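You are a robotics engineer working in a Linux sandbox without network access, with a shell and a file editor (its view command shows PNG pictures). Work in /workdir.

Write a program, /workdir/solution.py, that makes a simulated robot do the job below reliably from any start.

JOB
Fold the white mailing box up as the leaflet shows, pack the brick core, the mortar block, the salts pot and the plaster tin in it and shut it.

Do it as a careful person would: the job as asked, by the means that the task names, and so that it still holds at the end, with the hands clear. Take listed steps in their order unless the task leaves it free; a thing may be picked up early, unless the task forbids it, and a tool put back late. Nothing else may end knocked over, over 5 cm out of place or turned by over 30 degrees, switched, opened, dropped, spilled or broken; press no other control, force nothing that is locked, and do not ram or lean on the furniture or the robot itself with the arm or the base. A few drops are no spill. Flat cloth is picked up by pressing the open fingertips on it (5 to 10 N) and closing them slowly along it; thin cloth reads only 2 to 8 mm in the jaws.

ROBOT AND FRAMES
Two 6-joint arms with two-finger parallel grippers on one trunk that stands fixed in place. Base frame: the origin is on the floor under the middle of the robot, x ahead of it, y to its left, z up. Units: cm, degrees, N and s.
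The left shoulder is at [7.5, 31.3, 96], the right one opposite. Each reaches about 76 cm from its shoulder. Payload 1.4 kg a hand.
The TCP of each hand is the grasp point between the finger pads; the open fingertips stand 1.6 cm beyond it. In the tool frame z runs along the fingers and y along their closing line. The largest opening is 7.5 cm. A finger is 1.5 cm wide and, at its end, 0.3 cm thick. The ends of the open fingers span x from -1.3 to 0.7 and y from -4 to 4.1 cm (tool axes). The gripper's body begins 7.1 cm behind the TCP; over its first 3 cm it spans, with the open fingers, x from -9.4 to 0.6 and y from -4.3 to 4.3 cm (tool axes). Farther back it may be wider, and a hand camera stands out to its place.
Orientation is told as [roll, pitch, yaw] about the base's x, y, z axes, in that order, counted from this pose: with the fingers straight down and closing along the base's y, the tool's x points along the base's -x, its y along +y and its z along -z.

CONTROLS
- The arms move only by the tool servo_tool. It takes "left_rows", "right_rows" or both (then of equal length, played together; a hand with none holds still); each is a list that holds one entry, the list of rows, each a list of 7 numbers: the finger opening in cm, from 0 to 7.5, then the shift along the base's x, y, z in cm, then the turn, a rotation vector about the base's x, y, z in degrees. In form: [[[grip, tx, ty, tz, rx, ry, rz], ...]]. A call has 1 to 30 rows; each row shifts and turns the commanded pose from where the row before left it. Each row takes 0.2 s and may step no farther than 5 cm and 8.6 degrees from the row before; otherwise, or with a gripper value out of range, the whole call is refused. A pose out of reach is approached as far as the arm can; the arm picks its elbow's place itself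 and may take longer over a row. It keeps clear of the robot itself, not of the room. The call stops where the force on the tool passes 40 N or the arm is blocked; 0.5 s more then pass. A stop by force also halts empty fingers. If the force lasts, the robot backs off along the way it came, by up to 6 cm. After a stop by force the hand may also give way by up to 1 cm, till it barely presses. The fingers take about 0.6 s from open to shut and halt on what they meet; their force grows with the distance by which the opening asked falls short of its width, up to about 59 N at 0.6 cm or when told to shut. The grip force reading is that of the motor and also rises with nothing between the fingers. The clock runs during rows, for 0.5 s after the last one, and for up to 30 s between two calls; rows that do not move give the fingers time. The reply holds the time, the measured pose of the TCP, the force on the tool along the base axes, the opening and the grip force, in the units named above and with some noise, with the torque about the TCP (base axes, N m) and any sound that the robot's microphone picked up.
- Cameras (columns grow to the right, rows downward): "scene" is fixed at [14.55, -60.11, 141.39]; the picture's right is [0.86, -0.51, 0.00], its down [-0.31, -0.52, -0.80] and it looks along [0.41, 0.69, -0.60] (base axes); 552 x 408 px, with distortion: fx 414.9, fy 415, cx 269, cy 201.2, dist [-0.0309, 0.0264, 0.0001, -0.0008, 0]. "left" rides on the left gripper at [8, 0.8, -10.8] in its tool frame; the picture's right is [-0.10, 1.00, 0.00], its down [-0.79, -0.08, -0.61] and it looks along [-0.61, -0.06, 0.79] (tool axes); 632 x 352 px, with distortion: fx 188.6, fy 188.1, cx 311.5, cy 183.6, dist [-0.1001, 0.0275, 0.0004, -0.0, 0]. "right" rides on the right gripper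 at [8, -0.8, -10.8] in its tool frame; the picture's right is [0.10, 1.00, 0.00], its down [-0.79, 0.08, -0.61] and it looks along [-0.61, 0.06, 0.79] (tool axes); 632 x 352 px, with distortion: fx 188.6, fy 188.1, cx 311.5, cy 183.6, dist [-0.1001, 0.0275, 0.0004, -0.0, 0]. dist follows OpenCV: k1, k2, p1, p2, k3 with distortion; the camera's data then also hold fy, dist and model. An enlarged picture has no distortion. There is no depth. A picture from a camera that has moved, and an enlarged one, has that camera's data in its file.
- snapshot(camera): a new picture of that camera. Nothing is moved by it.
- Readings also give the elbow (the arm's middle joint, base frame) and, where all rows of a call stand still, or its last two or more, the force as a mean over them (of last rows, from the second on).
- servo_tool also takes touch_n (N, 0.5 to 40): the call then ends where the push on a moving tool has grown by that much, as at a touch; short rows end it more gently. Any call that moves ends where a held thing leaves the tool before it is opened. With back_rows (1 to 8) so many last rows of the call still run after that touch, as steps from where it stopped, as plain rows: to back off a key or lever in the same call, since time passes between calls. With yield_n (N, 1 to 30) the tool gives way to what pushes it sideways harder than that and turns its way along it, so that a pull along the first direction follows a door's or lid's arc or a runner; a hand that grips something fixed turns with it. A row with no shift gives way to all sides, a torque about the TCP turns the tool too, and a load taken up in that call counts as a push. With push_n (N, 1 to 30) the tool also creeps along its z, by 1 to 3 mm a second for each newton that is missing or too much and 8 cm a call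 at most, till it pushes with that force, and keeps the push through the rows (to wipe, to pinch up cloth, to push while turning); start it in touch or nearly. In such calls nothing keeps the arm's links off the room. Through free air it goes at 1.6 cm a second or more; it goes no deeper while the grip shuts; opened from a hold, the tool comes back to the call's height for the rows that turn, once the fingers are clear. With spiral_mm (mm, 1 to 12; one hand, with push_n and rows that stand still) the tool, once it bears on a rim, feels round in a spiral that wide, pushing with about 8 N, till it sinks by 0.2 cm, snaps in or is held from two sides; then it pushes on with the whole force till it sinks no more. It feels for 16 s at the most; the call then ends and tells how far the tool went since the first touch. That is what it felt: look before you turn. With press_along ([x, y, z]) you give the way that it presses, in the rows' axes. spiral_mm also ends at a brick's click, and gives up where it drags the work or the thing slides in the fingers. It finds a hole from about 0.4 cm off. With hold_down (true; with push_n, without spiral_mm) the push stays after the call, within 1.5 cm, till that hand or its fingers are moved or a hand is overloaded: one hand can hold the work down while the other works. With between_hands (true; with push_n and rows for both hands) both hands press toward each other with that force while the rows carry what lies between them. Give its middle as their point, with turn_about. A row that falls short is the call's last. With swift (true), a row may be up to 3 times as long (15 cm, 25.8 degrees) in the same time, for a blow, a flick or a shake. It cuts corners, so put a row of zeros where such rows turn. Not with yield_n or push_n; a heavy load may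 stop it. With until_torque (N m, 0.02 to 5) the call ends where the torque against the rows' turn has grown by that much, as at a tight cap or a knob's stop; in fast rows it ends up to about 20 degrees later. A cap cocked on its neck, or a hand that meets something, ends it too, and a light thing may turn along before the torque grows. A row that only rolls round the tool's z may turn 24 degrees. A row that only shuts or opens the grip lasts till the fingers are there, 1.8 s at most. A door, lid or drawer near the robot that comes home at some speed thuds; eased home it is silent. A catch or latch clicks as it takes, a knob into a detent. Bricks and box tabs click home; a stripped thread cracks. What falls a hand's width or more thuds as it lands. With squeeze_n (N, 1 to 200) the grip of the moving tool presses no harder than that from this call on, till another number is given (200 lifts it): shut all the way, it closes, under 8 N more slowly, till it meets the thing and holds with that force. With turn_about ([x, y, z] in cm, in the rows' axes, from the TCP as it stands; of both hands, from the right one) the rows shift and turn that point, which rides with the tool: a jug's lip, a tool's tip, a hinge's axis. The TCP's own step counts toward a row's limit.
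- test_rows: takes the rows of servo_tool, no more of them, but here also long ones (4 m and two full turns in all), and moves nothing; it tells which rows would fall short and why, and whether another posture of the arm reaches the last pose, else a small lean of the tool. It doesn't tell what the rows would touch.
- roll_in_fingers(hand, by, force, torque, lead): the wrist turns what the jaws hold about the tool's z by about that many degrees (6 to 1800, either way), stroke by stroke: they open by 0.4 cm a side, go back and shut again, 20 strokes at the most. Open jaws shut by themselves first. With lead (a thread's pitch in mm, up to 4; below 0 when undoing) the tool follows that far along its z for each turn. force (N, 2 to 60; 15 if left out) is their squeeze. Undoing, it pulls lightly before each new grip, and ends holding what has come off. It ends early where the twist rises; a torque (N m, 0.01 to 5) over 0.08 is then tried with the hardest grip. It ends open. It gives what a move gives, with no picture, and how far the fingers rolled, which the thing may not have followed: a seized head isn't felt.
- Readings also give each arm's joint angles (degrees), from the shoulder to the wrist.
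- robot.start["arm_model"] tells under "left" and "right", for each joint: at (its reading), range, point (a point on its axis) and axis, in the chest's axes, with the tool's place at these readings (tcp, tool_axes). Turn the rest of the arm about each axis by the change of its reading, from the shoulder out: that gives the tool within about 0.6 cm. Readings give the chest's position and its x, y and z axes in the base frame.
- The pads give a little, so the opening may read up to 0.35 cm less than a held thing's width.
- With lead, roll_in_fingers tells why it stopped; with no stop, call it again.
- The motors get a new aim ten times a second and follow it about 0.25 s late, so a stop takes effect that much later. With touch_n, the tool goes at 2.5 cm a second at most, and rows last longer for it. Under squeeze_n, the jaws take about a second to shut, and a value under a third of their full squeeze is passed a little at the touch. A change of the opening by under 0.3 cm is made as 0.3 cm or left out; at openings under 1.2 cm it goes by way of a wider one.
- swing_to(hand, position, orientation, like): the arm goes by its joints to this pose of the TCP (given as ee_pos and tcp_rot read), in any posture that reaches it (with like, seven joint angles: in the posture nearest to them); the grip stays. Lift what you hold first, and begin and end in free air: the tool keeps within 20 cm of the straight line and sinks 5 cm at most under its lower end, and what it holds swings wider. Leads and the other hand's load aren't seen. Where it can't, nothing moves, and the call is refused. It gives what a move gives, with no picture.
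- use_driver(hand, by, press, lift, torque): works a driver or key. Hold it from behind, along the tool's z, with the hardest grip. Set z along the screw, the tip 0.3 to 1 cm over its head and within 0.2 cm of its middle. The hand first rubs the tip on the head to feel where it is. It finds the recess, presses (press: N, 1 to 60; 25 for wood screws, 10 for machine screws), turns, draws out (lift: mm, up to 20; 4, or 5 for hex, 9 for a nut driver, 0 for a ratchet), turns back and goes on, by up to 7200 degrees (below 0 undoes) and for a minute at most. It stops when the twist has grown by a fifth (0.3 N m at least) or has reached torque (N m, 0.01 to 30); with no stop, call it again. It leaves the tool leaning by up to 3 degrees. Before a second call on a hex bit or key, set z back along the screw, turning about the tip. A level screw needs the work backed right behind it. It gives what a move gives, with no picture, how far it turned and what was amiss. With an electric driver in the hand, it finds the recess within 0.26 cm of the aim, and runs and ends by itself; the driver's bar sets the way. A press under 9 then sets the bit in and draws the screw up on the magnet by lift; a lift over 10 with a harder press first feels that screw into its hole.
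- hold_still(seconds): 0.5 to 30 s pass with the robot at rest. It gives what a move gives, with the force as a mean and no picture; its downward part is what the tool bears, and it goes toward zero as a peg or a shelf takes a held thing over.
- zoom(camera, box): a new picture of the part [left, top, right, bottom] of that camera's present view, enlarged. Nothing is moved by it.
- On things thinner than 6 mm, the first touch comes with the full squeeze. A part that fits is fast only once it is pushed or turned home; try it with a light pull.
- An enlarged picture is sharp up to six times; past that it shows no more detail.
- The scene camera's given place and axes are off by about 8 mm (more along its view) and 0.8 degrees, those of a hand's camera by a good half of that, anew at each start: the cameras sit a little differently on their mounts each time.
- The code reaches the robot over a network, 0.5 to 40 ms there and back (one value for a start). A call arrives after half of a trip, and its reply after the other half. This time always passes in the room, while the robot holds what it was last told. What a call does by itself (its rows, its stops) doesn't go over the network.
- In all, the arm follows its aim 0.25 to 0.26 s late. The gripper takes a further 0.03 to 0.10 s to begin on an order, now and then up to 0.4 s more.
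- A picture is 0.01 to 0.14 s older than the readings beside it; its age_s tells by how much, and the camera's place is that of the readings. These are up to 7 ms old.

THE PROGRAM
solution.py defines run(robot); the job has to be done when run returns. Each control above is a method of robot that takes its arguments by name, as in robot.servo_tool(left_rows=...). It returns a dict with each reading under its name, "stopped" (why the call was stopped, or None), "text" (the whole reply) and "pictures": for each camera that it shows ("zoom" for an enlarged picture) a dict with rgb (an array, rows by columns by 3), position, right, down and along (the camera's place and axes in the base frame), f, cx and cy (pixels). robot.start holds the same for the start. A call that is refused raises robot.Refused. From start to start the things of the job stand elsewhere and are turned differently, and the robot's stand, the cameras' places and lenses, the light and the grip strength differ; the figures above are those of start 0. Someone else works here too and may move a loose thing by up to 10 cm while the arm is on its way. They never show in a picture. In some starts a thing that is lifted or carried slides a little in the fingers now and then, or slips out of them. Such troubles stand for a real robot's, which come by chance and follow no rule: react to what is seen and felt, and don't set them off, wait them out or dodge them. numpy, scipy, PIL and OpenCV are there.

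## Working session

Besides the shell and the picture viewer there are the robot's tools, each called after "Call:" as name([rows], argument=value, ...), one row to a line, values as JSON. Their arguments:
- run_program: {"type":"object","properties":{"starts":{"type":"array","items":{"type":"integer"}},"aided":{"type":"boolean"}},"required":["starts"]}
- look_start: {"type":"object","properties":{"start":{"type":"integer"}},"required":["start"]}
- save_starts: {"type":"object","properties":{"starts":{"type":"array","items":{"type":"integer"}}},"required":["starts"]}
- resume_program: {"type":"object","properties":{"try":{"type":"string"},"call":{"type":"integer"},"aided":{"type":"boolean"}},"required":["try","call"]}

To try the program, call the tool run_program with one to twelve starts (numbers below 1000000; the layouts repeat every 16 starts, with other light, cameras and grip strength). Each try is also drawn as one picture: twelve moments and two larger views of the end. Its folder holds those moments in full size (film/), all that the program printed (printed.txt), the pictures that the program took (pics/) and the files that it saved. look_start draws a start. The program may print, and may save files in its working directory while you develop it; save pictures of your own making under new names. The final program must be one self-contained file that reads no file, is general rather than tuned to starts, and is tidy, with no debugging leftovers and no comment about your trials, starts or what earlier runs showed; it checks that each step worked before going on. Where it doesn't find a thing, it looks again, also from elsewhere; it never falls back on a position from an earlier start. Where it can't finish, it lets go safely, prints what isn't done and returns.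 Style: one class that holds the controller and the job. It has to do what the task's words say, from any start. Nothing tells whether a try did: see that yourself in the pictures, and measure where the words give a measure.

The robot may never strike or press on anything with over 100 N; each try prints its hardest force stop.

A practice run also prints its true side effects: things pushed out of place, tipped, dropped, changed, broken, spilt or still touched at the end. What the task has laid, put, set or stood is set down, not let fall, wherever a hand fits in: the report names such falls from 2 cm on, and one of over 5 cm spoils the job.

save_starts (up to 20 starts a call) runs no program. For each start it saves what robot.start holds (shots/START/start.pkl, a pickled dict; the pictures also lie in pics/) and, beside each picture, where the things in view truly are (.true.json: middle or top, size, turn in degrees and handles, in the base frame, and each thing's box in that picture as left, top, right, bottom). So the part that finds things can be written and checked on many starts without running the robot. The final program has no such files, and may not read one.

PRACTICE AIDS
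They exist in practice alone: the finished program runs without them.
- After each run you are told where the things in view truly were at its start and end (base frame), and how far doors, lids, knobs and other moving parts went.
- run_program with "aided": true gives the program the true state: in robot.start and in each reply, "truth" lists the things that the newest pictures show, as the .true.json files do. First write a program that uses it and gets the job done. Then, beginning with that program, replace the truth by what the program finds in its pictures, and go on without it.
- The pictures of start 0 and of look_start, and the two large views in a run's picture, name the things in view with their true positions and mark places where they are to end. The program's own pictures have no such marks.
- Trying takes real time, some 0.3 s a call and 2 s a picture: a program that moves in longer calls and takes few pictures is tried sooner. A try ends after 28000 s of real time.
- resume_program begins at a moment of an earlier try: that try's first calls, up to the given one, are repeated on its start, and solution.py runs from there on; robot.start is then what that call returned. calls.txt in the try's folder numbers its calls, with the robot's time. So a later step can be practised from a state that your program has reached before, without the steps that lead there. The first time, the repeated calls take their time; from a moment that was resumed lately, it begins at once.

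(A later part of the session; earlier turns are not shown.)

```bash
cd /workdir; cat src/b_ctrl.py
```

```text
class BoxPacker:
    """Moves the arms, keeps track of the box and does the job."""

    def __init__(self, robot):
        self.robot = robot
        self.reading = robot.start
        self.random = np.random.default_rng(0)
        self.state = np.zeros(BOX.stop)
        self.state[:44] = ARM_MEAN * 2
        self.state[BOX][:3] = 45, 0, TABLE + HALF
        self.spread = np.diag(np.square(ARM_SPREAD * 2 + [0.8] * 6 + [0.01] * (6 + len(NAMES))))
        self.aim, self.lead, self.now, self.camera_mount = {}, {}, {}, {}
        self.holding = {hand: False for hand in HANDS}
        self.carried = {hand: 0.0 for hand in HANDS}
        self.things = {}
        self.leaflet = 200.0
        for hand in HANDS:
            p, R = self.read_pose(hand)
            eye, view = stated_pose(robot.start["pictures"][hand])
            self.camera_mount[hand] = R.T @ (eye - p), R.T @ view
            self.take_up(hand, p, R)

    # ------------------------------------------------------------ arm model

    def read_pose(self, hand):
        R = Rotation.from_euler("xyz", self.reading[hand + "_tcp_rot"], degrees=True).as_matrix()
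        return np.array(self.reading[hand + "_ee_pos"], float), R @ DOWN

    def read_joints(self, hand):
        return arm_joints(hand, *self.read_pose(hand))

    def joint_error(self, hand, q, errors):
        sag = np.zeros(np.broadcast_shapes(q.shape, errors[..., :6].shape))
        sag[..., 1:5] = errors[..., 12:16] * own_weight(hand, q)
        return errors[..., :6] + sag

    def true_links(self, hand, q, errors=None):
        """Where the links really are when the joints read q."""
        errors = self.state[ARM[hand]] if errors is None else errors
        origins, frames = arm_links(hand, q + self.joint_error(hand, q, errors))[:2]
        tilt = turn(errors[..., None, 9:12])
        return apply(tilt, origins - MOUNT[hand]) + MOUNT[hand] + errors[..., None, 6:9], tilt @ frames

    def true_pose(self, hand, q=None, errors=None):
        origins, frames = self.true_links(hand, self.read_joints(hand) if q is None else q, errors)
        return origins[..., 3, :], frames[..., 3, :, :]

    def joints_for(self, hand, p, R, force=NONE):
        """The readings at which the tool truly has this pose, and the aim that adds the force."""
        errors = self.state[ARM[hand]]
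        untilt = turn(-errors[9:12])
        q = arm_joints(hand, apply(untilt, p - errors[6:9] - MOUNT[hand]) + MOUNT[hand], untilt @ R)
        load = joint_load(hand, q, force)
        q = q - self.joint_error(hand, q - errors[:6], errors) + LINK_GIVE * load
        return q, q + SERVO_GIVE * load

    @staticmethod
    def balls(links, gap, which=slice(None)):
        origins, frames = links[:2]
        local = BALLS[which, 1:4] + times(times(gap, BALLS[which, 5] / 2), Y)
        return origins[..., LINK[which], :] + apply(frames[..., LINK[which], :, :], local)

    # ------------------------------------------------------------ moving

    def take_up(self, hand, p, R):
        """Start counting from this commanded pose."""
        self.aim[hand] = p, R
        self.lead[hand] = np.zeros(6)
        gap = min(self.reading[hand + "_finger_gap"], OPEN)
        self.now[hand] = Way(*self.true_pose(hand, arm_joints(hand, p, R)), gap)
        self.holding[hand] = False

    def send(self, aims, **options):
        """Play (joint aim, opening) rows for one or both hands."""
        count = max(len(rows) for rows in aims.values())
        played = {hand: [] for hand in aims}
        for i in range(count):
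            steps = {}
            for hand, rows in aims.items():
                q, gap = rows[min(i, len(rows) - 1)]
                (p0, R0), (p1, R1) = self.aim[hand], tool_pose(hand, q)
                self.aim[hand] = p1, R1
                steps[hand] = float(np.clip(gap, 0, OPEN)), p1 - p0, rotvec(R1 @ R0.T)
            parts = int(max(max(length(d) / 4.95, length(w) / 8.55) for _, d, w in steps.values())) + 1
            for hand, (gap, d, w) in steps.items():
                played[hand] += [[gap, *(d / parts).tolist(), *(w / parts).tolist()]] * parts
        for first in range(0, len(played[hand]), 30):
            self.reading = self.robot.servo_tool(
                **{hand + "_rows": [rows[first:first + 30]] for hand, rows in played.items()}, **options)
            if self.reading["stopped"] or "out of reach" in self.reading["text"]:
                why = self.reading["stopped"] or "out of reach"
                self.recover(list(aims))
                raise Setback("the arm stopped: " + why)

    def recover(self, hands):
        """After a stop the commanded pose is unknown: rise clear and set it anew."""
        for hand in hands:
            gap = self.now[hand].gap if self.carried[hand] else min(self.reading[hand + "_finger_gap"], OPEN)
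            back = unit(UP - self.read_pose(hand)[1][:, 2]) * 2
            self.reading = self.robot.servo_tool(**{hand + "_rows": [[[gap, *back.tolist(), 0, 0, 0]] * 4]})
            p, R = self.read_pose(hand)
            try:
                angles = Rotation.from_matrix(R @ DOWN).as_euler("xyz", degrees=True)
                self.reading = self.robot.swing_to(hand=hand, position=p.tolist(), orientation=angles.tolist(),
                                                   like=list(self.reading[hand + "_joint angles"]))
            except self.robot.Refused:
                pass
            self.take_up(hand, p, R)
            self.now[hand] = self.now[hand]._replace(gap=gap)

    def with_lead(self, hand, q, aim, gaps):
        """Rows whose aims run ahead of the joints by what friction holds them back."""
        rows = []
        for change, target, gap in zip(np.diff(q, axis=0), aim[1:], gaps[1:]):
            self.lead[hand] = np.clip(self.lead[hand] + 3 * change, -FRICTION, FRICTION)
            rows.append((target + self.lead[hand], gap))
        return rows

    def follow(self, paths, **options):
        """Take each hand through its ways on straight lines."""
        aims = {}
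        for hand, ways in paths.items():
            dense = [self.now[hand]]
            for b in ways:
                a = dense[-1]
                w = rotvec(b.R @ a.R.T)
                count = int(max(length(b.p - a.p) / b.step, length(w) / min(2.5 * b.step + 1.5, 7),
                                length(b.force - a.force) / 3, abs(b.gap - a.gap) / (1.2 * b.step))) + 1
                dense += [Way(a.p + t * (b.p - a.p), turn(w, t) @ a.R, a.gap + t * (b.gap - a.gap),
                              a.force + t * (b.force - a.force)) for t in np.arange(1, count + 1) / count]
            p, R, gaps, force = (np.array([way[i] for way in dense]) for i in range(4))
            aims[hand] = self.with_lead(hand, *self.joints_for(hand, p, R, force), gaps)
            self.now[hand] = ways[-1]
        self.send(aims, **options)

    def miss(self, hand):
        """How far the fingertips are from where they were sent."""
        way, q = self.now[hand], self.read_joints(hand)
        p, R = self.true_pose(hand, q - LINK_GIVE * joint_load(hand, q, way.force))
        return p + TIP * R[:, 2] - way.p - TIP * way.R[:, 2]

    def felt(self, hand):
        """The force with which the fingertips push, from how far the joints trail their aims."""
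        q = self.read_joints(hand)
        trail = (arm_joints(hand, *self.aim[hand]) - self.lead[hand] - q) / FRICTION
        per_newton = joint_load(hand, q, np.eye(3)) * SERVO_GIVE / FRICTION
        return np.linalg.lstsq(per_newton.T, trail, rcond=None)[0]

    def settle(self, hand, tolerance=0.12):
        """In free air, nudge the joints that friction has left short."""
        way = self.now[hand]
        q = self.joints_for(hand, way.p, way.R)[0]
        for _ in range(4):
            if length(self.miss(hand)) < tolerance:
                return
            reading = self.read_joints(hand)
            error, strain = q - reading, arm_joints(hand, *self.aim[hand]) - reading
            push = np.sign(error) * np.clip(strain * np.sign(error), 0.8 * FRICTION, 1.8 * FRICTION)
            self.lead[hand] = np.where(np.abs(error) > 0.06, push, 0.5 * strain)
            self.send({hand: [(q + self.lead[hand], way.gap)] * 2})

    def travel(self, hand, way):
        """Go to a pose in free air, by the joints and round whatever is in the way."""
        start = self.joints_for(hand, self.now[hand].p, self.now[hand].R)[0]
        goal = self.joints_for(hand, way.p, way.R)[0]
        gaps = self.now[hand].gap, way.gap
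        t = np.linspace(0, 1, 16)

        def route(bends, t):
            bulges = np.stack([np.sin(np.pi * t) ** 0.8 * (1 - t), np.sin(np.pi * t) ** 0.8 * t], -1)
            return start + times(t, goal - start) + 2 * np.nan_to_num(bulges) @ bends

        def cost(a):
            bends = np.stack(list(a.values()), -1).reshape(-1, 2, 6)
            q = route(bends, t)
            strain, balls = self.strain(hand, q, q, np.interp(t, (0, 1), gaps), [way._replace(box=None, touch=())])
            each = strain + self.crowding(balls, self.present_balls(OTHER[hand]))
            ends = np.interp(t, (0, 0.2, 0.8, 1), (each[0, 0], 0, 0, each[0, -1]))
            return np.maximum(each - ends, 0).max(1) + 0.002 * length(bends).sum(1)

        ranges = {(i, j): (-r, r) for i in range(2) for j, r in enumerate((25, 35, 35, 40, 40, 30))}
        best = {name: np.zeros(1) for name in ranges}
        if cost(best)[0] > 0.45:
            worst, best = self.search(cost, ranges, count=150, rounds=5, first=best)
            if worst > 1.6:
                raise Setback("no free way for the %s hand" % hand)
        bends = np.reshape(list(best.values()), (2, 6))
        fine = np.linspace(0, 1, 60)
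        p, R = tool_pose(hand, route(bends, fine))
        rows = np.maximum(length(np.diff(p, axis=0)) / 4.2, length(rotvec(R[1:] @ inverse(R[:-1]))) / 7.5)
        done = np.append(0, np.cumsum(rows + 1e-6))
        count = int(done[-1]) + 1
        marks = np.append(np.arange(count) / count, 1 - np.array([0.45, 0.15, 0]) / count) * done[-1]
        t = np.interp(marks, done, fine)
        q = route(bends, t)
        self.now[hand] = way
        self.send({hand: self.with_lead(hand, q, q, np.interp(t, (0, 1), gaps))})

    # ------------------------------------------------------------ planning

    @property
    def box(self):
        return self.state[BOX]

    def folded(self, **angles):
        """The state of the box with some creases at other angles."""
        box = self.box.copy()
        for name, angle in angles.items():
            box[CREASE[name]] = angle
        return box

    def present_balls(self, hand):
        way = self.now[hand]
        q, aim = self.joints_for(hand, way.p, way.R, way.force)
        return np.stack([self.balls(links, way.gap, BULK)
                         for links in (self.true_links(hand, q), arm_links(hand, aim))])[:, None, None]

    @staticmethod
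    def crowding(a, b):
        """How close the arms come, truly and as the controller sees them."""
        a, b = a.astype(np.float32), b.astype(np.float32)
        square = dot(a, a)[..., :, None] + dot(b, b)[..., None, :] - 2 * a @ inverse(b)
        radius = RADIUS[BULK].astype(np.float32)
        gap = (np.sqrt(np.abs(square)) - radius - radius[:, None]).min((0, -2, -1))
        return unease((gap - 1.2) / 1.2)

    def strain(self, hand, q, aim, gap, ways):
        """For each candidate and way, how near the arm comes to its limits and to the things."""
        balls = self.balls(self.true_links(hand, q), gap)
        aimed = self.balls(arm_links(hand, aim), gap, BULK)
        radius = RADIUS + np.where(FROM_TIP < 1, self.carried[hand], 0)
        margin, scale = 0.15 + 0.05 * FROM_TIP, 0.25 + 0.05 * FROM_TIP
        x, z = balls[..., 0], balls[..., 2]
        total = unease(np.minimum(np.minimum(aim, q) - LOWEST, HIGHEST - np.maximum(aim, q)).min(-1) / 4 - 0.3)
        body = vec(np.maximum(aimed[..., 0] - 16.1, 0), np.maximum(aimed[..., 2] - 88, 0))
        pole = vec(np.maximum(aimed[..., 0] - 9, 0), np.maximum(np.abs(aimed[..., 1]) - 9, 0))
        total += unease((np.minimum(length(body), length(pole)) - RADIUS[BULK]).min(-1) / 1.2 - 1)
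        total += unease(((z - TABLE - RADIUS - margin) / scale)[..., FROM_TIP > 1.5].min(-1))
        before_leaflet = np.maximum(self.leaflet + 0.2 * (z - TABLE) - x, z - TABLE - 32)
        total += unease(((before_leaflet - radius - margin) / scale).min(-1) - 0.5)
        for place in self.things.values():
            total += unease(((length(balls - place) - 3 - radius - margin) / scale).min(-1))
        near = LINK > 0
        for i, way in enumerate(ways):
            column = slice(None) if len(ways) == 1 else slice(i, i + 1)
            R, origin = box_frames(self.box if way.box is None else way.box)
            points, slack = balls[:, column][..., near, :], 9.0
            for k in CARD:
                low, high = BOUNDS[k]
                if R[k][2, 2] > 0.995 and origin[k][2] < TABLE + 1:
                    continue
                local = (points - origin[k]) @ R[k]
                room = (length(local - np.clip(local, low, high)) - (radius + margin)[near]) / scale[near]
                if NAMES[k] in way.touch:
                    room = room[..., FROM_TIP[near] > 5]
                slack = np.minimum(slack, room.min(-1))
            total[:, column] += unease(slack)
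        return total, np.stack([balls[..., BULK, :], aimed])

    def judge(self, hand, ways, count):
        p, R, gap, force = (np.stack([np.broadcast_to(way[i], (count,) + shape) for way in ways], 1)
                            for i, shape in enumerate([(3,), (3, 3), (), (3,)]))
        strain, balls = self.strain(hand, *self.joints_for(hand, p, R, force), gap, ways)
        return strain.max(1), balls

    def search(self, cost, ranges, count=250, rounds=5, first=None):
        """The cheapest setting of some parameters, by sampling ever closer round the best ones."""
        low, high = np.array(list(ranges.values()), float).T
        tried = self.random.uniform(low, high, (count, len(low)))
        if first is not None:
            tried *= self.random.uniform(0, 1, (count, 1))
            tried[0] = np.ravel(list(first.values()))
        costs = cost(dict(zip(ranges, tried.T)))
        for i in range(rounds - 1):
            keep = np.argsort(costs)[:max(4, 24 >> i)]
            parents = tried[self.random.choice(keep, count)]
            fresh = np.clip(parents + self.random.normal(size=parents.shape) * (high - low) * 0.16 * 0.65 ** i,
                            low, high)
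            tried = np.vstack([tried[keep], fresh])
            costs = np.append(costs[keep], cost(dict(zip(ranges, fresh.T))))
        return costs.min(), dict(zip(ranges, tried[costs.argmin()]))

    def choose(self, roles, count=250):
        """Settings for {hand: (build, ranges)}. build(settings) gives the ways and a dislike for them."""
        def own(settings, hand):
            return {name: value for (owner, name), value in settings.items() if owner == hand}

        def cost(settings):
            size = len(next(iter(settings.values())))
            total, balls = 0, {}
            for hand, (build, _) in roles.items():
                ways, dislike = build(own(settings, hand))
                if len(ways) > 6:
                    ways = [ways[int(round(i))] for i in np.linspace(0, len(ways) - 1, 6)]
                strain, balls[hand] = self.judge(hand, ways, size)
                total = total + strain + dislike
            first, second = sorted((balls[h] if h in balls else self.present_balls(h) for h in HANDS),
                                   key=lambda b: b.shape[2])
            if len(roles) == 2 or self.holding[OTHER[next(iter(roles))]]:
                total = total + self.crowding(first[:, :, -1:], second).max(1)
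            return total

        ranges = {(hand, name): span for hand, (_, spans) in roles.items() for name, span in spans.items()}
        worst, best = self.search(cost, ranges, count)
        return worst, {hand: own(best, hand) for hand in roles}
```

```bash
cd /workdir; cat src/c_see.py; cat src/z_dev.py
```

```text
    # ------------------------------------------------------------ seeing

    def photograph(self, camera):
        if camera == "scene":
            picture = self.robot.snapshot(camera=camera)["pictures"][camera]
        else:
            picture = self.robot.snapshot(camera=camera)["pictures"][camera]
        return self.prepare(camera, picture)

    def prepare(self, camera, picture):
        """A picture with its whiteness and the arms' readings at that time."""
        picture = dict(picture, camera=camera, joints={hand: self.read_joints(hand) for hand in HANDS},
                       gaps={hand: self.reading[hand + "_finger_gap"] for hand in HANDS}, shake=0.3)
        picture["white"] = cv2.GaussianBlur(np.log(picture["rgb"].min(2).astype(np.float32) + 20), (0, 0), 0.8)
        if camera in HANDS:
            (eye, view), (at, axis) = stated_pose(picture), self.camera_mount[camera]
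            R = view @ axis.T
            q = arm_joints(camera, eye - R @ at, R)
            picture["joints"][camera] = q - LINK_GIVE * joint_load(camera, q, self.now[camera].force)
            picture["shake"] = 1 + length(self.now[camera].force) / 5
        return picture

    def camera_pose(self, picture, state=None):
        state = self.state if state is None else state
        camera = picture["camera"]
        if camera == "scene":
            eye, view = stated_pose(picture)
            return eye + state[..., SCENE][..., :3], turn(state[..., SCENE][..., 3:]) @ view
        errors = state[..., ARM[camera]]
        p, R = self.true_pose(camera, picture["joints"][camera], errors)
        at, axis = self.camera_mount[camera]
        return p + apply(R, at + errors[..., 16:19]), R @ turn(errors[..., 19:22]) @ axis

    def behind_arms(self, picture, eye, rays):
        """Which rays pass through or close by an arm."""
        hidden = np.zeros(rays.shape[:-1], bool)
        for hand in HANDS:
            balls = self.balls(self.true_links(hand, picture["joints"][hand]), picture["gaps"][hand]) - eye
            own = hand == picture["camera"]
            shown = (LINK == 3) & ~CAMERA_BALLS & (FROM_TIP < 12) if own else LINK >= 0
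            radius = RADIUS[shown] + (0.7 if own else 1.0 + 0.06 * FROM_TIP[shown])
            along = np.maximum(rays @ balls[shown].T, 0)
            hidden |= (dot(balls[shown], balls[shown]) - along ** 2 < radius ** 2).any(-1)
        return hidden

    def silhouette(self, picture, eye, view, frames):
        """Points of the box's outline that the picture shows, their outward directions, panels and cm a pixel."""
        R = frames[0][EDGE_OWNER]
        points = apply(R, EDGE_POINTS) + frames[1][EDGE_OWNER]
        outward, normal = apply(R, EDGE_OUTWARD), R[:, :, 2]
        away = unit(np.cross(np.cross(outward, normal), points - eye))
        away *= np.sign(dot(away, outward))[:, None]
        points = points + times(HALF * np.tanh(5 * dot(away, normal)), normal)
        pixels = project(picture, eye, view, points)
        size = 0.05 / (length(project(picture, eye, view, points + 0.05 * away) - pixels) + 1e-9)
        height, width = picture["white"].shape
        keep = (pixels > 4).all(1) & (pixels < (width - 5, height - 5)).all(1) & (size < 1)
        points, away, owner, size = points[keep], away[keep], EDGE_OWNER[keep], size[keep]
        keep = ~self.behind_arms(picture, eye, unit(points - eye))
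        for offset, on_card in ((2 * size + 0.2, False), (-1.5 * size - 0.15, True)):
            keep &= (cast(frames, eye, unit(points + times(offset, away) - eye))[0] >= 0) == on_card
        return points[keep], away[keep], owner[keep], size[keep]

    def edge_rows(self, picture, state, jolt, spread, shrink):
        """Find the outline near where the state puts it: offsets, their slopes in the state, reach, panels."""
        steps = np.vstack([state, state + 1e-3 * np.eye(len(state))[:BOX.start]])
        eyes, views = self.camera_pose(picture, steps)
        spins = np.vstack([np.radians(rotvec(views[1:] @ views[0].T)) / 1e-3, np.zeros((3, 3)), np.radians(np.eye(3))])
        shifts = np.vstack([(eyes[1:] - eyes[0]) / 1e-3, np.eye(3), np.zeros((3, 3))])
        eye, view = eyes[0] + jolt[:3], turn(jolt[3:]) @ views[0]
        frames = box_frames(state[BOX])
        points, away, owner, size = self.silhouette(picture, eye, view, frames)
        by_camera = -(away @ shifts.T + np.cross(points - eye, away) @ spins.T)
        hinges = apply(frames[0], np.array([[*p.hinge, 0] for p in PANELS.values()])) + frames[1]
        folds = apply(frames[0], np.cross([[*p.outward, 0] for p in PANELS.values()], UP))
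        whole = turn(UP, state[BOX][5])
        by_pose = np.radians(np.cross(points - state[BOX][:3], away) @ whole)
        by_crease = np.radians(dot(np.cross(folds, points[:, None] - hinges), away[:, None])) * MOVES[owner]
        slopes = np.hstack([by_camera[:, :-6], away, by_pose, by_crease, by_camera[:, -6:]])
        doubt = np.sqrt(dot(slopes[:, :-6] @ spread, slopes[:, :-6])) / size
        reach = np.maximum(np.minimum(2.5 * doubt, 36) * shrink, 3)
        marks = np.linspace(-1, 1, 49) * reach[:, None]
        lines = points[:, None] + times(marks * size[:, None], away[:, None])
        half = times(np.maximum(0.7, reach / 20) * size, away)[:, None]
        drop = np.nan_to_num(sample(picture["white"], project(picture, eye, view, lines - half))
                             - sample(picture["white"], project(picture, eye, view, lines + half)))
        drop[self.behind_arms(picture, eye, unit(lines[:, ::4] - eye)).repeat(4, 1)[:, :49]] = 0
        best = (drop * np.exp(-0.5 * np.linspace(-1, 1, 49) ** 2)).argmax(1)
        rows = np.arange(len(best))
        found = (drop[rows, best] > 0.08) & (best > 0) & (best < 48)
        return marks[rows, best] * size, slopes, reach, size, found, owner

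    def fit(self, pictures):
        """Refine the whole state on the card's outline. Gives, by panel, how much was in view and how much matched."""
        count = len(self.state)
        size_all = count + 6 * len(pictures)
        prior = np.zeros((size_all, size_all))
        prior[:count, :count] = np.linalg.inv(self.spread)
        jolts = np.concatenate([p["shake"] * np.array([0.07] * 3 + [0.15] * 3) for p in pictures])
        prior[count:, count:] = np.diag(jolts ** -2.0)
        change = np.zeros(size_all)
        for shrink in (1, 1, 0.7, 0.5, 0.35, 0.25, 0.15, 0.1, 0, 0):
            parts = []
            for i, picture in enumerate(pictures):
                own = slice(count + 6 * i, count + 6 * i + 6)
                offset, slopes, *rest = self.edge_rows(picture, self.state + change[:count], change[own],
                                                       self.spread, shrink)
                wide = np.zeros((len(offset), size_all))
                wide[:, :count], wide[:, own] = slopes[:, :count], slopes[:, count:]
                parts.append((offset, wide, *rest))
            offset, slopes, reach, size, found, owner = (np.concatenate(part) for part in zip(*parts))
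            noise = np.hypot(reach * size / 5, 0.05)
            step = np.zeros(size_all)
            for _ in range(5):
                weight = found / (1 + ((offset - slopes @ step) / noise) ** 2) / (2.5 * noise) ** 2
                known = prior + slopes.T @ (slopes * weight[:, None])
                step = np.linalg.solve(known, slopes.T @ (weight * offset) - prior @ change)
            change += step
        matched = found & (np.abs(offset - slopes @ step) < 1.2 * size + 0.1)
        tally = np.array([np.bincount(owner, weights, len(NAMES)) for weights in (None, matched)], float)
        return self.state + change[:count], np.linalg.inv(known)[:count, :count], tally

    def doubt(self, shift=0.0, heading=0.0, **creases):
        """Admit that the box may have slid, turned or folded."""
        for index, amount in [(0, shift), (1, shift), (5, heading)] + [(CREASE[n], a) for n, a in creases.items()]:
            self.spread[BOX.start + index, BOX.start + index] += amount ** 2

    def expect(self, index, value, doubt):
        """Set one value of the box's state anew, given by its index or its crease's name."""
        i = BOX.start + CREASE.get(index, index)
        self.state[i] = value
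        self.spread[i, :] = self.spread[:, i] = 0
        self.spread[i, i] = doubt ** 2



# ================= development harness =================
import os, pickle, time, traceback, sys
from PIL import Image
np.set_printoptions(precision=2, suppress=True, linewidth=220)
import types
_m = types.ModuleType('solmod'); sys.modules['solmod'] = _m; _m.Way = Way; Way.__module__ = 'solmod'
def LOG(*a):
    if 'runs' in os.getcwd():
        with open('log.txt', 'a') as f: print(*a, file=f)
    else: print(*a)
def START(): return int(os.getcwd().split('start')[-1].split('_')[0]) if 'runs' in os.getcwd() else int(os.environ.get('START', 0))
def VAR(): return START() // 16
PART = {'front wall': 'front', 'wall top': 'top', 'inner wall': 'inner', 'back wall': 'back', 'lid': 'lid', 'lid flap': 'flap'}
for _w, _t in (('right', '+'), ('left', '-')):
    PART.update({_w + ' side': 'side' + _t, _w + ' front ear': 'front ear' + _t, _w + ' back ear': 'back ear' + _t, _w + ' lid wing': 'wing' + _t})
SHORT = {n: n.replace('front ear', 'fe').replace('back ear', 'be').replace('side', 's').replace('wing', 'w').replace('tilt', 't') for n in NAMES}
class Proxy:
    def __init__(s, r, calls=0):
        s.r = r; s.start = r.start; s.Refused = r.Refused; s.calls = calls; s.moves = 0; s.truth = {}; s.fresh = set(); s.absorb(r.start)
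    def absorb(s, rep):
        T = rep.get('truth') or []
        if isinstance(T, dict): T = T['things']
        T = {t['name'].replace('white mailing box ', ''): t for t in T}
        s.age = {**s.__dict__.get('age', {}), **{k: s.moves for k in T}}
        s.truth.update(T); s.fresh = set(T)
    def __getattr__(s, n):
        def f(**k):
            s.calls += 1; s.moves += n not in ('snapshot', 'zoom'); rep = getattr(s.r, n)(**k); s.absorb(rep)
            for l in rep.get('text', '').split('\n'):
                if any(w in l.lower() for w in ('sound', 'heard', 'click', 'thud', 'out of reach', 'left the')): LOG('   ##', l[-160:])
            if rep.get('stopped'): LOG('   ## stopped', rep['stopped'])
            return rep
        return f
    def angles(s): return {PART[k]: t['now'] for k, t in s.truth.items() if k in PART and s.age.get(k) == s.moves}
    def text(s, full=False):
        b = s.truth.get('white mailing box')
        if not b: return ''
        now = {SHORT[PART[k]]: round(t['now']) for k, t in sorted(s.truth.items()) if k in PART}; now['at'] = '%.1f,%.1f,%.0f/%s' % (*b['centre'][:2], b['yaw'], b['tilt'])
        old = s.__dict__.setdefault('shown', {k: 0 for k in SHORT.values()})
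        new = {k: v for k, v in now.items() if full and v or (v != old.get(k) if k == 'at' else abs(v - old.get(k, 0)) > 1)}; old.update(new)
        return ' '.join(f'{k}={v}' for k, v in new.items())
class Dev(BoxPacker):
    cheat = True
    def note(s, *a):
        def f(x):
            if isinstance(x, dict): return '{' + ' '.join(f'{k}:{f(v)}' for k, v in x.items()) + '}'
            return f'{x:.1f}' if isinstance(x, float) else str(x)
        LOG(' ', *map(f, a))
    def follow(s, paths, **k):
        super().follow(paths, **k)
        for h in paths:
            LOG(f" c{s.robot.calls} {h[0]}", *np.round(turn(UP, -s.box[5]) @ s.miss(h), 1), 'F', *np.round(turn(UP, -s.box[5]) @ s.felt(h), 1), *(['g', s.reading[h + '_finger_gap']] if s.now[h].gap else []), '|', s.robot.text())
    def find_card(s):
        if not s.cheat: return super().find_card()
        s.robot.snapshot(camera='scene'); b = s.robot.truth['white mailing box']
        s.expect(0, b['centre'][0], 1); s.expect(1, b['centre'][1], 1); s.expect(5, b['yaw'], 2); s.leaflet = b['centre'][0] + 20
        s.look(('scene',))
    def fit(s, pictures):
        r = super().fit(pictures)
        if any(abs(a) > 1 for a in s.box[6:]) or len(pictures) > 1:
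            pickle.dump((pictures, s.state, s.spread, s.camera_mount, r, dict(s.robot.truth), s.robot.angles()), open(f'fit{s.robot.calls:03d}.pkl', 'wb'))
        return r
    def look(s, *a, **k):
        t = super().look(*a, **k); T = s.robot.angles()
        bad = {n: v for n, v in T.items() if abs(v - s.box[CREASE[n]]) > 3}
        if len(a) == 0 or bad: LOG(f" c{s.robot.calls} look {int(t[1].sum())}/{int(t[0].sum())}", *np.round(s.box[[0, 1, 5]], 1), s.robot.text(), '| OFF' if bad else '', ' '.join(f'{SHORT[n]}={s.box[CREASE[n]]:.0f}({v:.0f})' for n, v in bad.items()))
        if s.cheat:
            for n, v in bad.items(): s.expect(n, v, 1)
            for n, t_ in s.robot.truth.items():
                if n in ('brick core', 'mortar block', 'salts pot', 'plaster tin'): s.things[n] = np.array(t_['centre'])
        return t
def run(robot):
    first = 0; job = None
    src = CONFIG.get('resume', {}); src = src.get(START()) if isinstance(src, dict) else src
    if src and robot.start.get('clock', 0) > 0.01:
        calls, D, first = pickle.load(open(f'/workdir/runs/{src}.pkl', 'rb'))
        job = Dev.__new__(Dev); job.__dict__.update(D); job.robot = Proxy(robot, calls); job.robot.truth = {**job.old_truth, **job.robot.truth}
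    else: job = Dev(Proxy(robot))
    job.cheat = CONFIG.get('cheat', True)
    steps = job.steps()
    for i in range(first, min(len(steps), CONFIG.get('until', 99))):
        LOG(f'== {i} {getattr(steps[i], "__name__", "")} call {job.robot.calls}'); t = time.time()
        try: steps[i]()
        except Exception: LOG(traceback.format_exc()[-300:]); break
        job.old_truth = job.robot.truth
        pickle.dump((job.robot.calls, {k: v for k, v in job.__dict__.items() if k != 'robot'}, i + 1), open(f'state{i + 1}.pkl', 'wb'))
    LOG(f'== end call {job.robot.calls}', job.robot.text(True))
def exp3(s):
    name = 'side-'
    hand, ways = s.team_up(s.prying(name, 5.47, (-3, 3), 42, 8.7, 4), s.pressing('base', (2, 4), (-3, 3), 21, 6))
    s.play(hand, ways, -2); s.check(**{name: 15})
    for ang, wait in ((100, 0), (100, 12), (125, 0), (125, 0), (125, 6), (145, 0)):
        LOG('trial', ang, wait)
        hand, ways = s.team_up(s.pushing(name, 5.47, (-5, 5), ang, 20))
        BoxPacker.follow(s, {hand: ways[1:2]})
        if (ang, wait) == (100, 0):
            for k in range(2, 12, 2): s.follow({hand: ways[k:k + 2]})
            s.follow({hand: ways[12:-2]})
        else: s.follow({hand: ways[2:-2]})
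        for k in range(wait // 3): s.reading = s.robot.hold_still(seconds=2.5); LOG('   wait', s.robot.angles().get(name), s.felt(hand))
        s.follow({hand: ways[-2:]}); s.expect(name, s.robot.angles()[name], 3); s.doubt(.3, 1)
_steps = Dev.steps
def _st(s):
    L = _steps(s)
    for i, n in CONFIG.get('swap', {}).items(): L[i:i + 1] = [lambda n=n: globals()[n](s)]
    return L
Dev.steps = _st
```

```bash
cd /workdir; cat src/d_job.py; cat fake.py
```

```text
    def look(self, cameras=("scene",) + HANDS):
        self.state, self.spread, tally = self.fit([self.photograph(camera) for camera in cameras])
        return tally

    # ------------------------------------------------------------ families of hand paths

    def on_card(self, name, u, v, box=None):
        R, origin = box_frames(self.box if box is None else box)
        return origin[NAMES.index(name)] + apply(R[NAMES.index(name)], vec(u, v, HALF))

    def hinge(self, name, box=None):
        """A crease's middle, its direction, and the panel's outward and inner directions at any angle."""
        box = (self.box if box is None else box).copy()
        box[CREASE[name]] = 0
        R, origin = (part[NAMES.index(name)] for part in box_frames(box))
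        out, up = R @ (*PANELS[name].outward, 0), R[:, 2]
        return (origin + R @ (*PANELS[name].hinge, 0), np.cross(up, out),
                lambda a: times(cos(a), out) + times(sin(a), up),
                lambda a: times(cos(a), up) - times(sin(a), out))

    def pressing(self, name, us, vs, force, gap=0.0):
        """Press a panel down on the table."""
        def build(a):
            R = turn(UP, a["heading"]) @ DOWN @ turn(Y, a["lean"]) @ turn(X, a["tip"])
            p = self.on_card(name, a["u"], a["v"]) - TIP * R[..., 2]
            p = p + times(0.65 * np.abs(R[..., 2, 0]) + 0.3 * np.abs(R[..., 2, 1]), UP)
            back = unit(2 * UP - R[..., 2])
            ways = [Way(p + 7.5 * back, R, gap), Way(p + 0.8 * back, R, gap, step=2, touch=(name,)),
                    Way(p, R, gap, -force * UP, step=0.6, touch=(name,))]
            return ways, (a["lean"] / 70) ** 2 + (a["tip"] / 50) ** 2

        return build, dict(u=us, v=vs, heading=(-180, 180), lean=(-45, 28), tip=(0, 0) if gap else (-30, 30))

    def prying(self, name, radius, places, angle, press, lift, follow=1.0, undercut=6):
        """Lift a panel off the table by the friction of one fingertip against its edge."""
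        def build(a):
            middle, along, out, inner = self.hinge(name)

            def way(t, beyond=0.0, rise=0.0, force=NONE, **more):
                aim = 90 - undercut + follow * t
                facing = axes(np.cross(inner(aim), -out(aim)), inner(aim), -out(aim)) @ turn(Y, a["slant"])
                p = middle + times(a["place"], along) + (radius + beyond) * out(t) - apply(facing, (0, -2, TIP))
                p = p + times(0.65 * np.abs(sin(a["slant"])) - HALF + 0.03 + rise, inner(t))
                return Way(p, facing @ turn(UP, 180 * (a["flip"] > 0)), 4, force, **more)

            ways = [way(0, 0.45, 5), way(0, 0.45, 0.7, step=2), way(0, 0.45, 0, -3 * UP, step=0.3),
                    way(0, 0.45, 0, -3 * UP - press * out(0))]
            ways += [way(t, force=min(t / 15, 1) * lift * inner(t) - press * out(t), step=0.8,
                         box=self.folded(**{name: t}), touch=NAMES) for t in np.linspace(0, angle, 7)[1:]]
            ways += [ways[-1]._replace(p=ways[-1].p + 1.0 * out(angle), force=NONE)]
            ways += [ways[-1]._replace(p=ways[-1].p + 2 * out(angle) + 3 * UP, step=2)]
            return ways, (a["slant"] / 60) ** 2 + ((a["place"] - np.mean(places)) / 12) ** 2

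        return build, dict(place=places, slant=(-35, 35), flip=(-1, 1))

    def pushing(self, name, radius, places, angle, moment, leans=(-10, 35)):
        """Fold a raised panel on with the shut fingers behind its edge."""
        def build(a):
            middle, along, out, inner = self.hinge(name)
            first = self.box[CREASE[name]]
            ways = []
            for t in np.linspace(first, angle, 11):
                depth = np.clip(radius * sin(min(t, 60)) - 0.3 - 0.65 * np.abs(sin(a["slant"])), 0.4, 2.2)
                aim = 90 - a["lean"] + a["follow"] * (t - first) / (angle - first)
                facing = axes(np.cross(inner(aim), -out(aim)), inner(aim), -out(aim)) @ turn(Y, a["slant"])
                past = np.maximum(t - aim, 0)
                tip = middle + times(a["place"], along) + radius * out(t) - times(depth, out(np.maximum(aim, t)))
                tip = tip - times(HALF + 0.65 * np.abs(sin(a["slant"])) * sin(past), inner(t))
                p = tip - apply(facing, vec(0, 0.3 + 0.12 * depth * (past < 5), TIP))
                bite = np.tan(np.radians(np.clip(aim - t - 12, 0, 60)))
                ways.append(Way(p, facing @ turn(UP, 180 * (a["flip"] > 0)), 0,
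                                moment * np.interp(t, (30, 60), (1, 0.5)) / radius * (inner(t) - times(bite, out(t))),
                                step=0.7, box=self.folded(**{name: t}), touch=(name,)))
            clear = ways[0]._replace(p=ways[0].p + 1.0 * out(0), force=NONE, step=2)
            ways = [clear._replace(p=clear.p + 5 * UP, touch=()), clear, ways[0]._replace(force=NONE)] + ways
            sprung = max(angle - 55, first)
            back = min(ways[3:], key=lambda way: abs(way.box[CREASE[name]] - sprung))
            ways.append(back._replace(p=back.p - 0.7 * inner(sprung) + 0.7 * UP, force=NONE, step=1))
            ways.append(ways[-1]._replace(p=ways[-1].p + 5 * UP, step=2.5))
            return ways, (a["slant"] / 70) ** 2 + ((a["lean"] - 20) / 40) ** 2 + ((a["place"] - np.mean(places)) / 15) ** 2

        return build, dict(place=places, slant=(-45, 45), flip=(-1, 1), lean=leans, follow=(0, 50))

    def forking(self, name, width, places, angle, skews=(0, 40)):
        """Take a panel that stands free between the fingers and bend it."""
        def build(a):
            middle, along, out, inner = self.hinge(name)
            first = self.box[CREASE[name]]

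            def way(aim, t, gap, shift=0.0, back=0.0, **more):
                facing = axes(np.cross(inner(aim), -out(aim)), inner(aim), -out(aim)) @ turn(Y, a["slant"])
                tip = middle + times(a["place"], along) + times(width - 3.6, out(t)) + times(back, out(aim))
                return Way(tip + times(shift, inner(aim)) - TIP * facing[..., 2], facing @ turn(UP, 180 * (a["flip"] > 0)),
                           gap, box=self.folded(**{name: np.mean(t)}), **more)

            aim = first + a["skew"]
            reach = 3.6 * sin(a["skew"])
            wide = reach + 2.6
            ways = [way(aim, first, wide, -reach / 2, 6), way(aim, first, wide, -reach / 2, step=1.2, touch=(name,))]
            ways += [way(aim + t * (angle - aim), aim + t * (angle - aim), 0.5, step=0.8, touch=(name,))
                     for t in np.linspace(0, 1, 6)]
            ways += [way(angle, angle, 3.2, -0.6, step=0.8, touch=(name,)), way(angle, angle, 3.2, -0.6, 6, step=2, touch=(name,))]
            return ways, (a["slant"] / 70) ** 2 + (a["skew"] / 70) ** 2 + ((a["place"] - np.mean(places)) / 15) ** 2

        return build, dict(place=places, slant=(-45, 45), flip=(-1, 1), skew=skews)

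    def poking(self, name, angle):
        """Swing an ear in with the side of the shut fingers."""
        def build(a):
            middle, along, out, inner = self.hinge(name)
            first = self.box[CREASE[name]]
            R = turn(vec(a["about x"], a["about y"], 0)) @ turn(UP, a["heading"]) @ DOWN
            near = FROM_TIP < 2.3
            finger = apply(R[..., None, :, :], BALLS[near, 1:4] - (0, 0, TIP))
            ways = []
            for t in np.linspace(first, angle, 8):
                proud = (dot(finger, inner(t)) + RADIUS[near]).max(-1)
                p = middle + 0.6 * along * np.sign(along[2]) + 4.2 * out(t) - times(proud + HALF, inner(t))
                ways.append(Way(p - TIP * R[..., 2], R, 0, 1.7 * inner(t), step=0.9, box=self.folded(**{name: t}), touch=(name,)))
            clear = ways[0]._replace(p=ways[0].p - 1.3 * inner(first), force=NONE, step=2, touch=())
            ways = [clear._replace(p=clear.p + 4.5 * UP), clear] + ways
            ways.append(ways[-1]._replace(p=ways[-1].p - 2 * inner(angle), force=NONE, step=1))
            ways.append(ways[-1]._replace(p=ways[-1].p + 4.5 * UP, step=2.5))
            return ways, (a["about x"] ** 2 + a["about y"] ** 2) / 50 ** 2

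        return build, {"about x": (-35, 35), "about y": (-35, 35), "heading": (-180, 180)}

    def rolling(self):
        """Tip the inner wall over with one finger and squeeze it home against the other."""
        def build(a):
            middle, along, out, inner = self.hinge("front")
            inward = inner(90)
            ways = []
            for t in np.linspace(0, 180, 13):
                lean = np.interp(t, (0, 90, 150), (1, 0.6, 0)) * a["lean"]
                facing = axes(np.cross(inner(90 - lean), -out(90 - lean)), inner(90 - lean), -out(90 - lean)) @ turn(Y, a["slant"])
                crest = middle + times(a["place"], along) + 5.48 * UP + 0.63 * out(90 + t / 2)
                tip = crest + 4.3 * out(90 + t) - (HALF + 0.3 * max(cos(t), 0)) * inner(90 + t)
                gap = np.clip(0.63 + 4.3 * sin(max(t, 90)) + 0.3 + np.interp(t, (120, 180), (1.2, 0)), 0, OPEN)
                tip = tip + times(0.65 * np.abs(sin(a["slant"])) * sin(t), UP)
                force = np.interp(t, (0, 15, 130, 165), (0, 6, 6, 0)) * inner(90 + t)
                ways.append(Way(tip - apply(facing, (0, gap / 2, TIP)), facing @ turn(UP, 180 * (a["flip"] > 0)), gap, force,
                                step=0.6, box=self.folded(front=90, top=t / 2, inner=t / 2), touch=("front", "top", "inner")))
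            clear = ways[0]._replace(p=ways[0].p - 3.5 * inward, step=2, box=self.box)
            ways = [clear._replace(p=clear.p + 4 * UP, touch=()), clear] + ways
            ways.append(ways[-1]._replace(gap=3.0))
            ways.append(ways[-1]._replace(p=ways[-1].p + 7 * UP, step=2))
            return ways, (a["slant"] / 40) ** 2 + ((a["lean"] - 20) / 40) ** 2 + (a["place"] / 6) ** 2

        return build, dict(place=(-2, 2), slant=(-30, 30), flip=(-1, 1), lean=(10, 35))

    # ------------------------------------------------------------ carrying them out

    def park(self, hand):
        self.let_go(hand)
        self.travel(hand, Way(MOUNT[hand] * (1, 1.3, 1) + (22, 0, 4), DOWN, self.now[hand].gap))

    def let_go(self, hand):
        if self.holding[hand]:
            self.follow({hand: self.holding[hand]})
            self.holding[hand] = False

    def approach(self, hand, ways):
        """Go to the first of these ways, with the other hand clear of all of them."""
        other = OTHER[hand]
        if not self.holding[other] and self.crowding(self.judge(hand, ways, 1)[1], self.present_balls(other)).max() > 0.5:
            self.park(other)
        self.travel(hand, ways[0])

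    def team_up(self, work, hold=None):
        """Have one hand hold the box and bring the other to the start of its work."""
        if hold is None:
            hand = next(h for h in HANDS if not self.holding[h])
            cost, settings = self.choose({hand: work})
            self.note("plan", hand, cost, settings)
        else:
            for hand in HANDS:
                self.let_go(hand)
            cost, settings, hand = min((self.choose({h: work, OTHER[h]: hold}) + (h,) for h in HANDS),
                                       key=lambda option: option[0])
            self.note("plan", hand, cost, settings)
            holder = OTHER[hand]
            self.approach(holder, hold[0](settings[holder])[0])
            self.look((holder,))
            ways = hold[0](settings[holder])[0]
            self.follow({holder: ways[1:]})
            self.holding[holder] = [ways[1]._replace(step=0.2), ways[0]]
            self.doubt(0.2, 0.5)
        if cost > 4:
            raise Setback("the hands can't get there")
        self.approach(hand, work[0](settings[hand])[0])
        self.look()
        return hand, work[0](settings[hand])[0]

    def play(self, hand, ways, *stops):
        """Follow the ways, which begin with a hover and a place close by the work."""
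        self.follow({hand: ways[1:2]})
        self.settle(hand)
        for a, b in zip((2,) + stops, stops + (None,)):
            self.follow({hand: ways[a:b]})

    def check(self, **angles):
        for name, angle in angles.items():
            self.expect(name, angle, 8)
        self.doubt(0.5, 2)
        self.look()

    def note(self, *a):
        pass

    # ------------------------------------------------------------ the job

    def calibrate(self):
        """Look at the flat card with each hand from varied postures."""
        for hand in HANDS:
            seen = []

            def build(a):
                R = turn(vec(a["about x"], a["about y"], 0)) @ turn(UP, a["heading"]) @ DOWN
                p = vec(self.box[0] + a["x"], self.box[1] + a["y"] * np.sign(MOUNT[hand][1]), TABLE + a["z"])
                at, axis = self.camera_mount[hand]
                facing = dot(apply(R, axis[:, 2]), unit(self.on_card("base", 0, 4) - p - apply(R, at)))
                wrist = arm_joints(hand, p, R)[..., 3:] / (25, 25, 60)
                alike = sum(np.exp(-dot(wrist - old, wrist - old) / 2) for old in seen)
                return [Way(p, R, 0.0)], alike + 3 * (1 - facing)

            ranges = {"x": (-12, 6), "y": (-5, 16), "z": (8, 16), "about x": (-35, 35), "about y": (-35, 35),
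                      "heading": (-180, 180)}
            ways = []
            for _ in range(6):
                ways += build(self.choose({hand: (build, ranges)}, count=120)[1][hand])[0]
                seen.append(arm_joints(hand, *ways[-1][:2])[3:] / (25, 25, 60))
            for i in np.argsort([wrist[2] for wrist in seen]):
                self.approach(hand, [ways[i]])
                self.look((hand,))
            self.park(hand)

    def survey(self):
        for hand in HANDS:
            self.park(hand)
        self.find_card()
        self.calibrate()
        self.look(("scene",))

    @property
    def far(self):
        return "+" if cos(self.box[5]) > 0 else "-"

    @property
    def near(self):
        return "-" if self.far == "+" else "+"

    def break_far_side(self):
        s = int(self.far + "1")
        side, tilt = "side" + self.far, "tilt" + self.far
        hand, ways = self.team_up(self.prying(tilt, 25.77, (-0.5, 0.5), 44, 7.5, 1.4, also=side),
                                  self.pressing(side, sorted((12.0 * s, 12.6 * s)), (-0.5, 0.5), 16))
        self.play(hand, ways, 3, 4, 5, 6, 7, 8, -2)
        self.check(**{tilt: 28, side: 28})

    def break_near_side(self):
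        side = "side" + self.near
        hand, ways = self.team_up(self.forking(side, 5.47, (-5, 5), 62, (10, 40)))
        self.play(hand, ways, 3, -2)
        self.check(**{side: 45})
        self.let_go(OTHER[hand])
        self.expect("tilt" + self.far, 0, 0.01)
        self.doubt(1, 3)
        self.look()

    def raise_side(self, tag):
        side = "side" + tag
        hand, ways = self.team_up(self.pushing(side, 5.47, (-5.5, 5.5), 107, 22), self.pressing("base", (-6, 6), (-5, 5), 17, 6))
        self.play(hand, ways, 5, 8, -2)
        self.check(**{side: 90})

    def fold_ear(self, name):
        hand, ways = self.team_up(self.poking(name, 103), self.pressing("base", (-6, 6), (-6, 6), 17, 6))
        self.play(hand, ways, -2)
        self.check(**{name: 88})

    def pry_front(self):
        hand, ways = self.team_up(self.prying("front", 11.43, (-1, 1), 60, 8.5, 2.7), self.pressing("base", (-1, 1), (-3, 3), 19, 6))
        self.play(hand, ways, 3, 4, 5, 6, 7, 8, -2)
        self.check(front=45)

    def raise_front(self):
        hand, ways = self.team_up(self.pushing("front", 11.43, (-2, 2), 108, 30), self.pressing("base", (-1, 1), (0, 4), 19, 6))
        self.play(hand, ways, 5, 8, -2)
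        self.check(front=80)

    def roll_front(self):
        hand, ways = self.team_up(self.rolling(), self.pressing("base", (-3, 3), (2, 5), 19, 6))
        self.play(hand, ways, 5, 7, 9, 11, 13, -2)
        self.check(front=90, top=90, inner=90)

    def steps(self):
        return [self.survey, self.break_far_side, self.break_near_side,
                lambda: self.raise_side(self.far), lambda: self.raise_side(self.near),
                lambda: self.fold_ear("front ear+"), lambda: self.fold_ear("front ear-"),
                lambda: self.fold_ear("back ear+"), lambda: self.fold_ear("back ear-"),
                self.pry_front, self.raise_front, self.roll_front]


def run(robot):
    job = BoxPacker(robot)
    for step in job.steps():
        step()
# offline stand-in: kinematics only, no vision
import sys,os,pickle,numpy as np,importlib.util,time
n=int(sys.argv[1]); os.environ['START']=str(n)
sp=importlib.util.spec_from_file_location('sol','/workdir/solution.py'); S=importlib.util.module_from_spec(sp); sys.modules['sol']=S; sp.loader.exec_module(S)
import vis
class Fake:
    Refused=ValueError
    def __init__(s,n):
        s.start=vis.start(n%16); s.start['truth']=[t for t in vis.truth(n%16).values() if 'now' not in t]; s.t=0
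        s.P={h:[np.array(s.start[h+'_ee_pos'],float),S.Rotation.from_euler('xyz',s.start[h+'_tcp_rot'],degrees=True).as_matrix()@S.DOWN,7.5] for h in('left','right')}
    def rep(s):
        d=dict(s.start); d.update(text='',stopped=None,clock=round(s.t,1))
        for h,(p,R,g) in s.P.items(): d[h+'_ee_pos']=list(p); d[h+'_tcp_rot']=list(S.Rotation.from_matrix(R@S.DOWN).as_euler('xyz',degrees=True)); d[h+'_finger_gap']=g
        return d
    def servo_tool(s,**k):
        for h in s.P:
            for r in k.get(h+'_rows',[[]])[0]:
                assert np.linalg.norm(r[1:4])<=5 and np.linalg.norm(r[4:])<=8.6
                s.P[h][0]=s.P[h][0]+r[1:4]; s.P[h][1]=S.turn(r[4:])@s.P[h][1]; s.P[h][2]=r[0]
        s.t+=.5+.2*max(len(k.get(h+'_rows',[[]])[0]) for h in s.P); return s.rep()
    def hold_still(s,seconds): s.t+=seconds; return s.rep()
    def snapshot(s,**k): return s.rep()
S.Dev.photograph=lambda s,c:None
S.Dev.fit=lambda s,p:(s.state,s.spread,np.ones((2,len(S.NAMES))))
S.Dev.settle=lambda s,*a,**k:None
os.chdir('/tmp'); t=time.time(); S.run(Fake(n)); print('cpu',time.time()-t)
```

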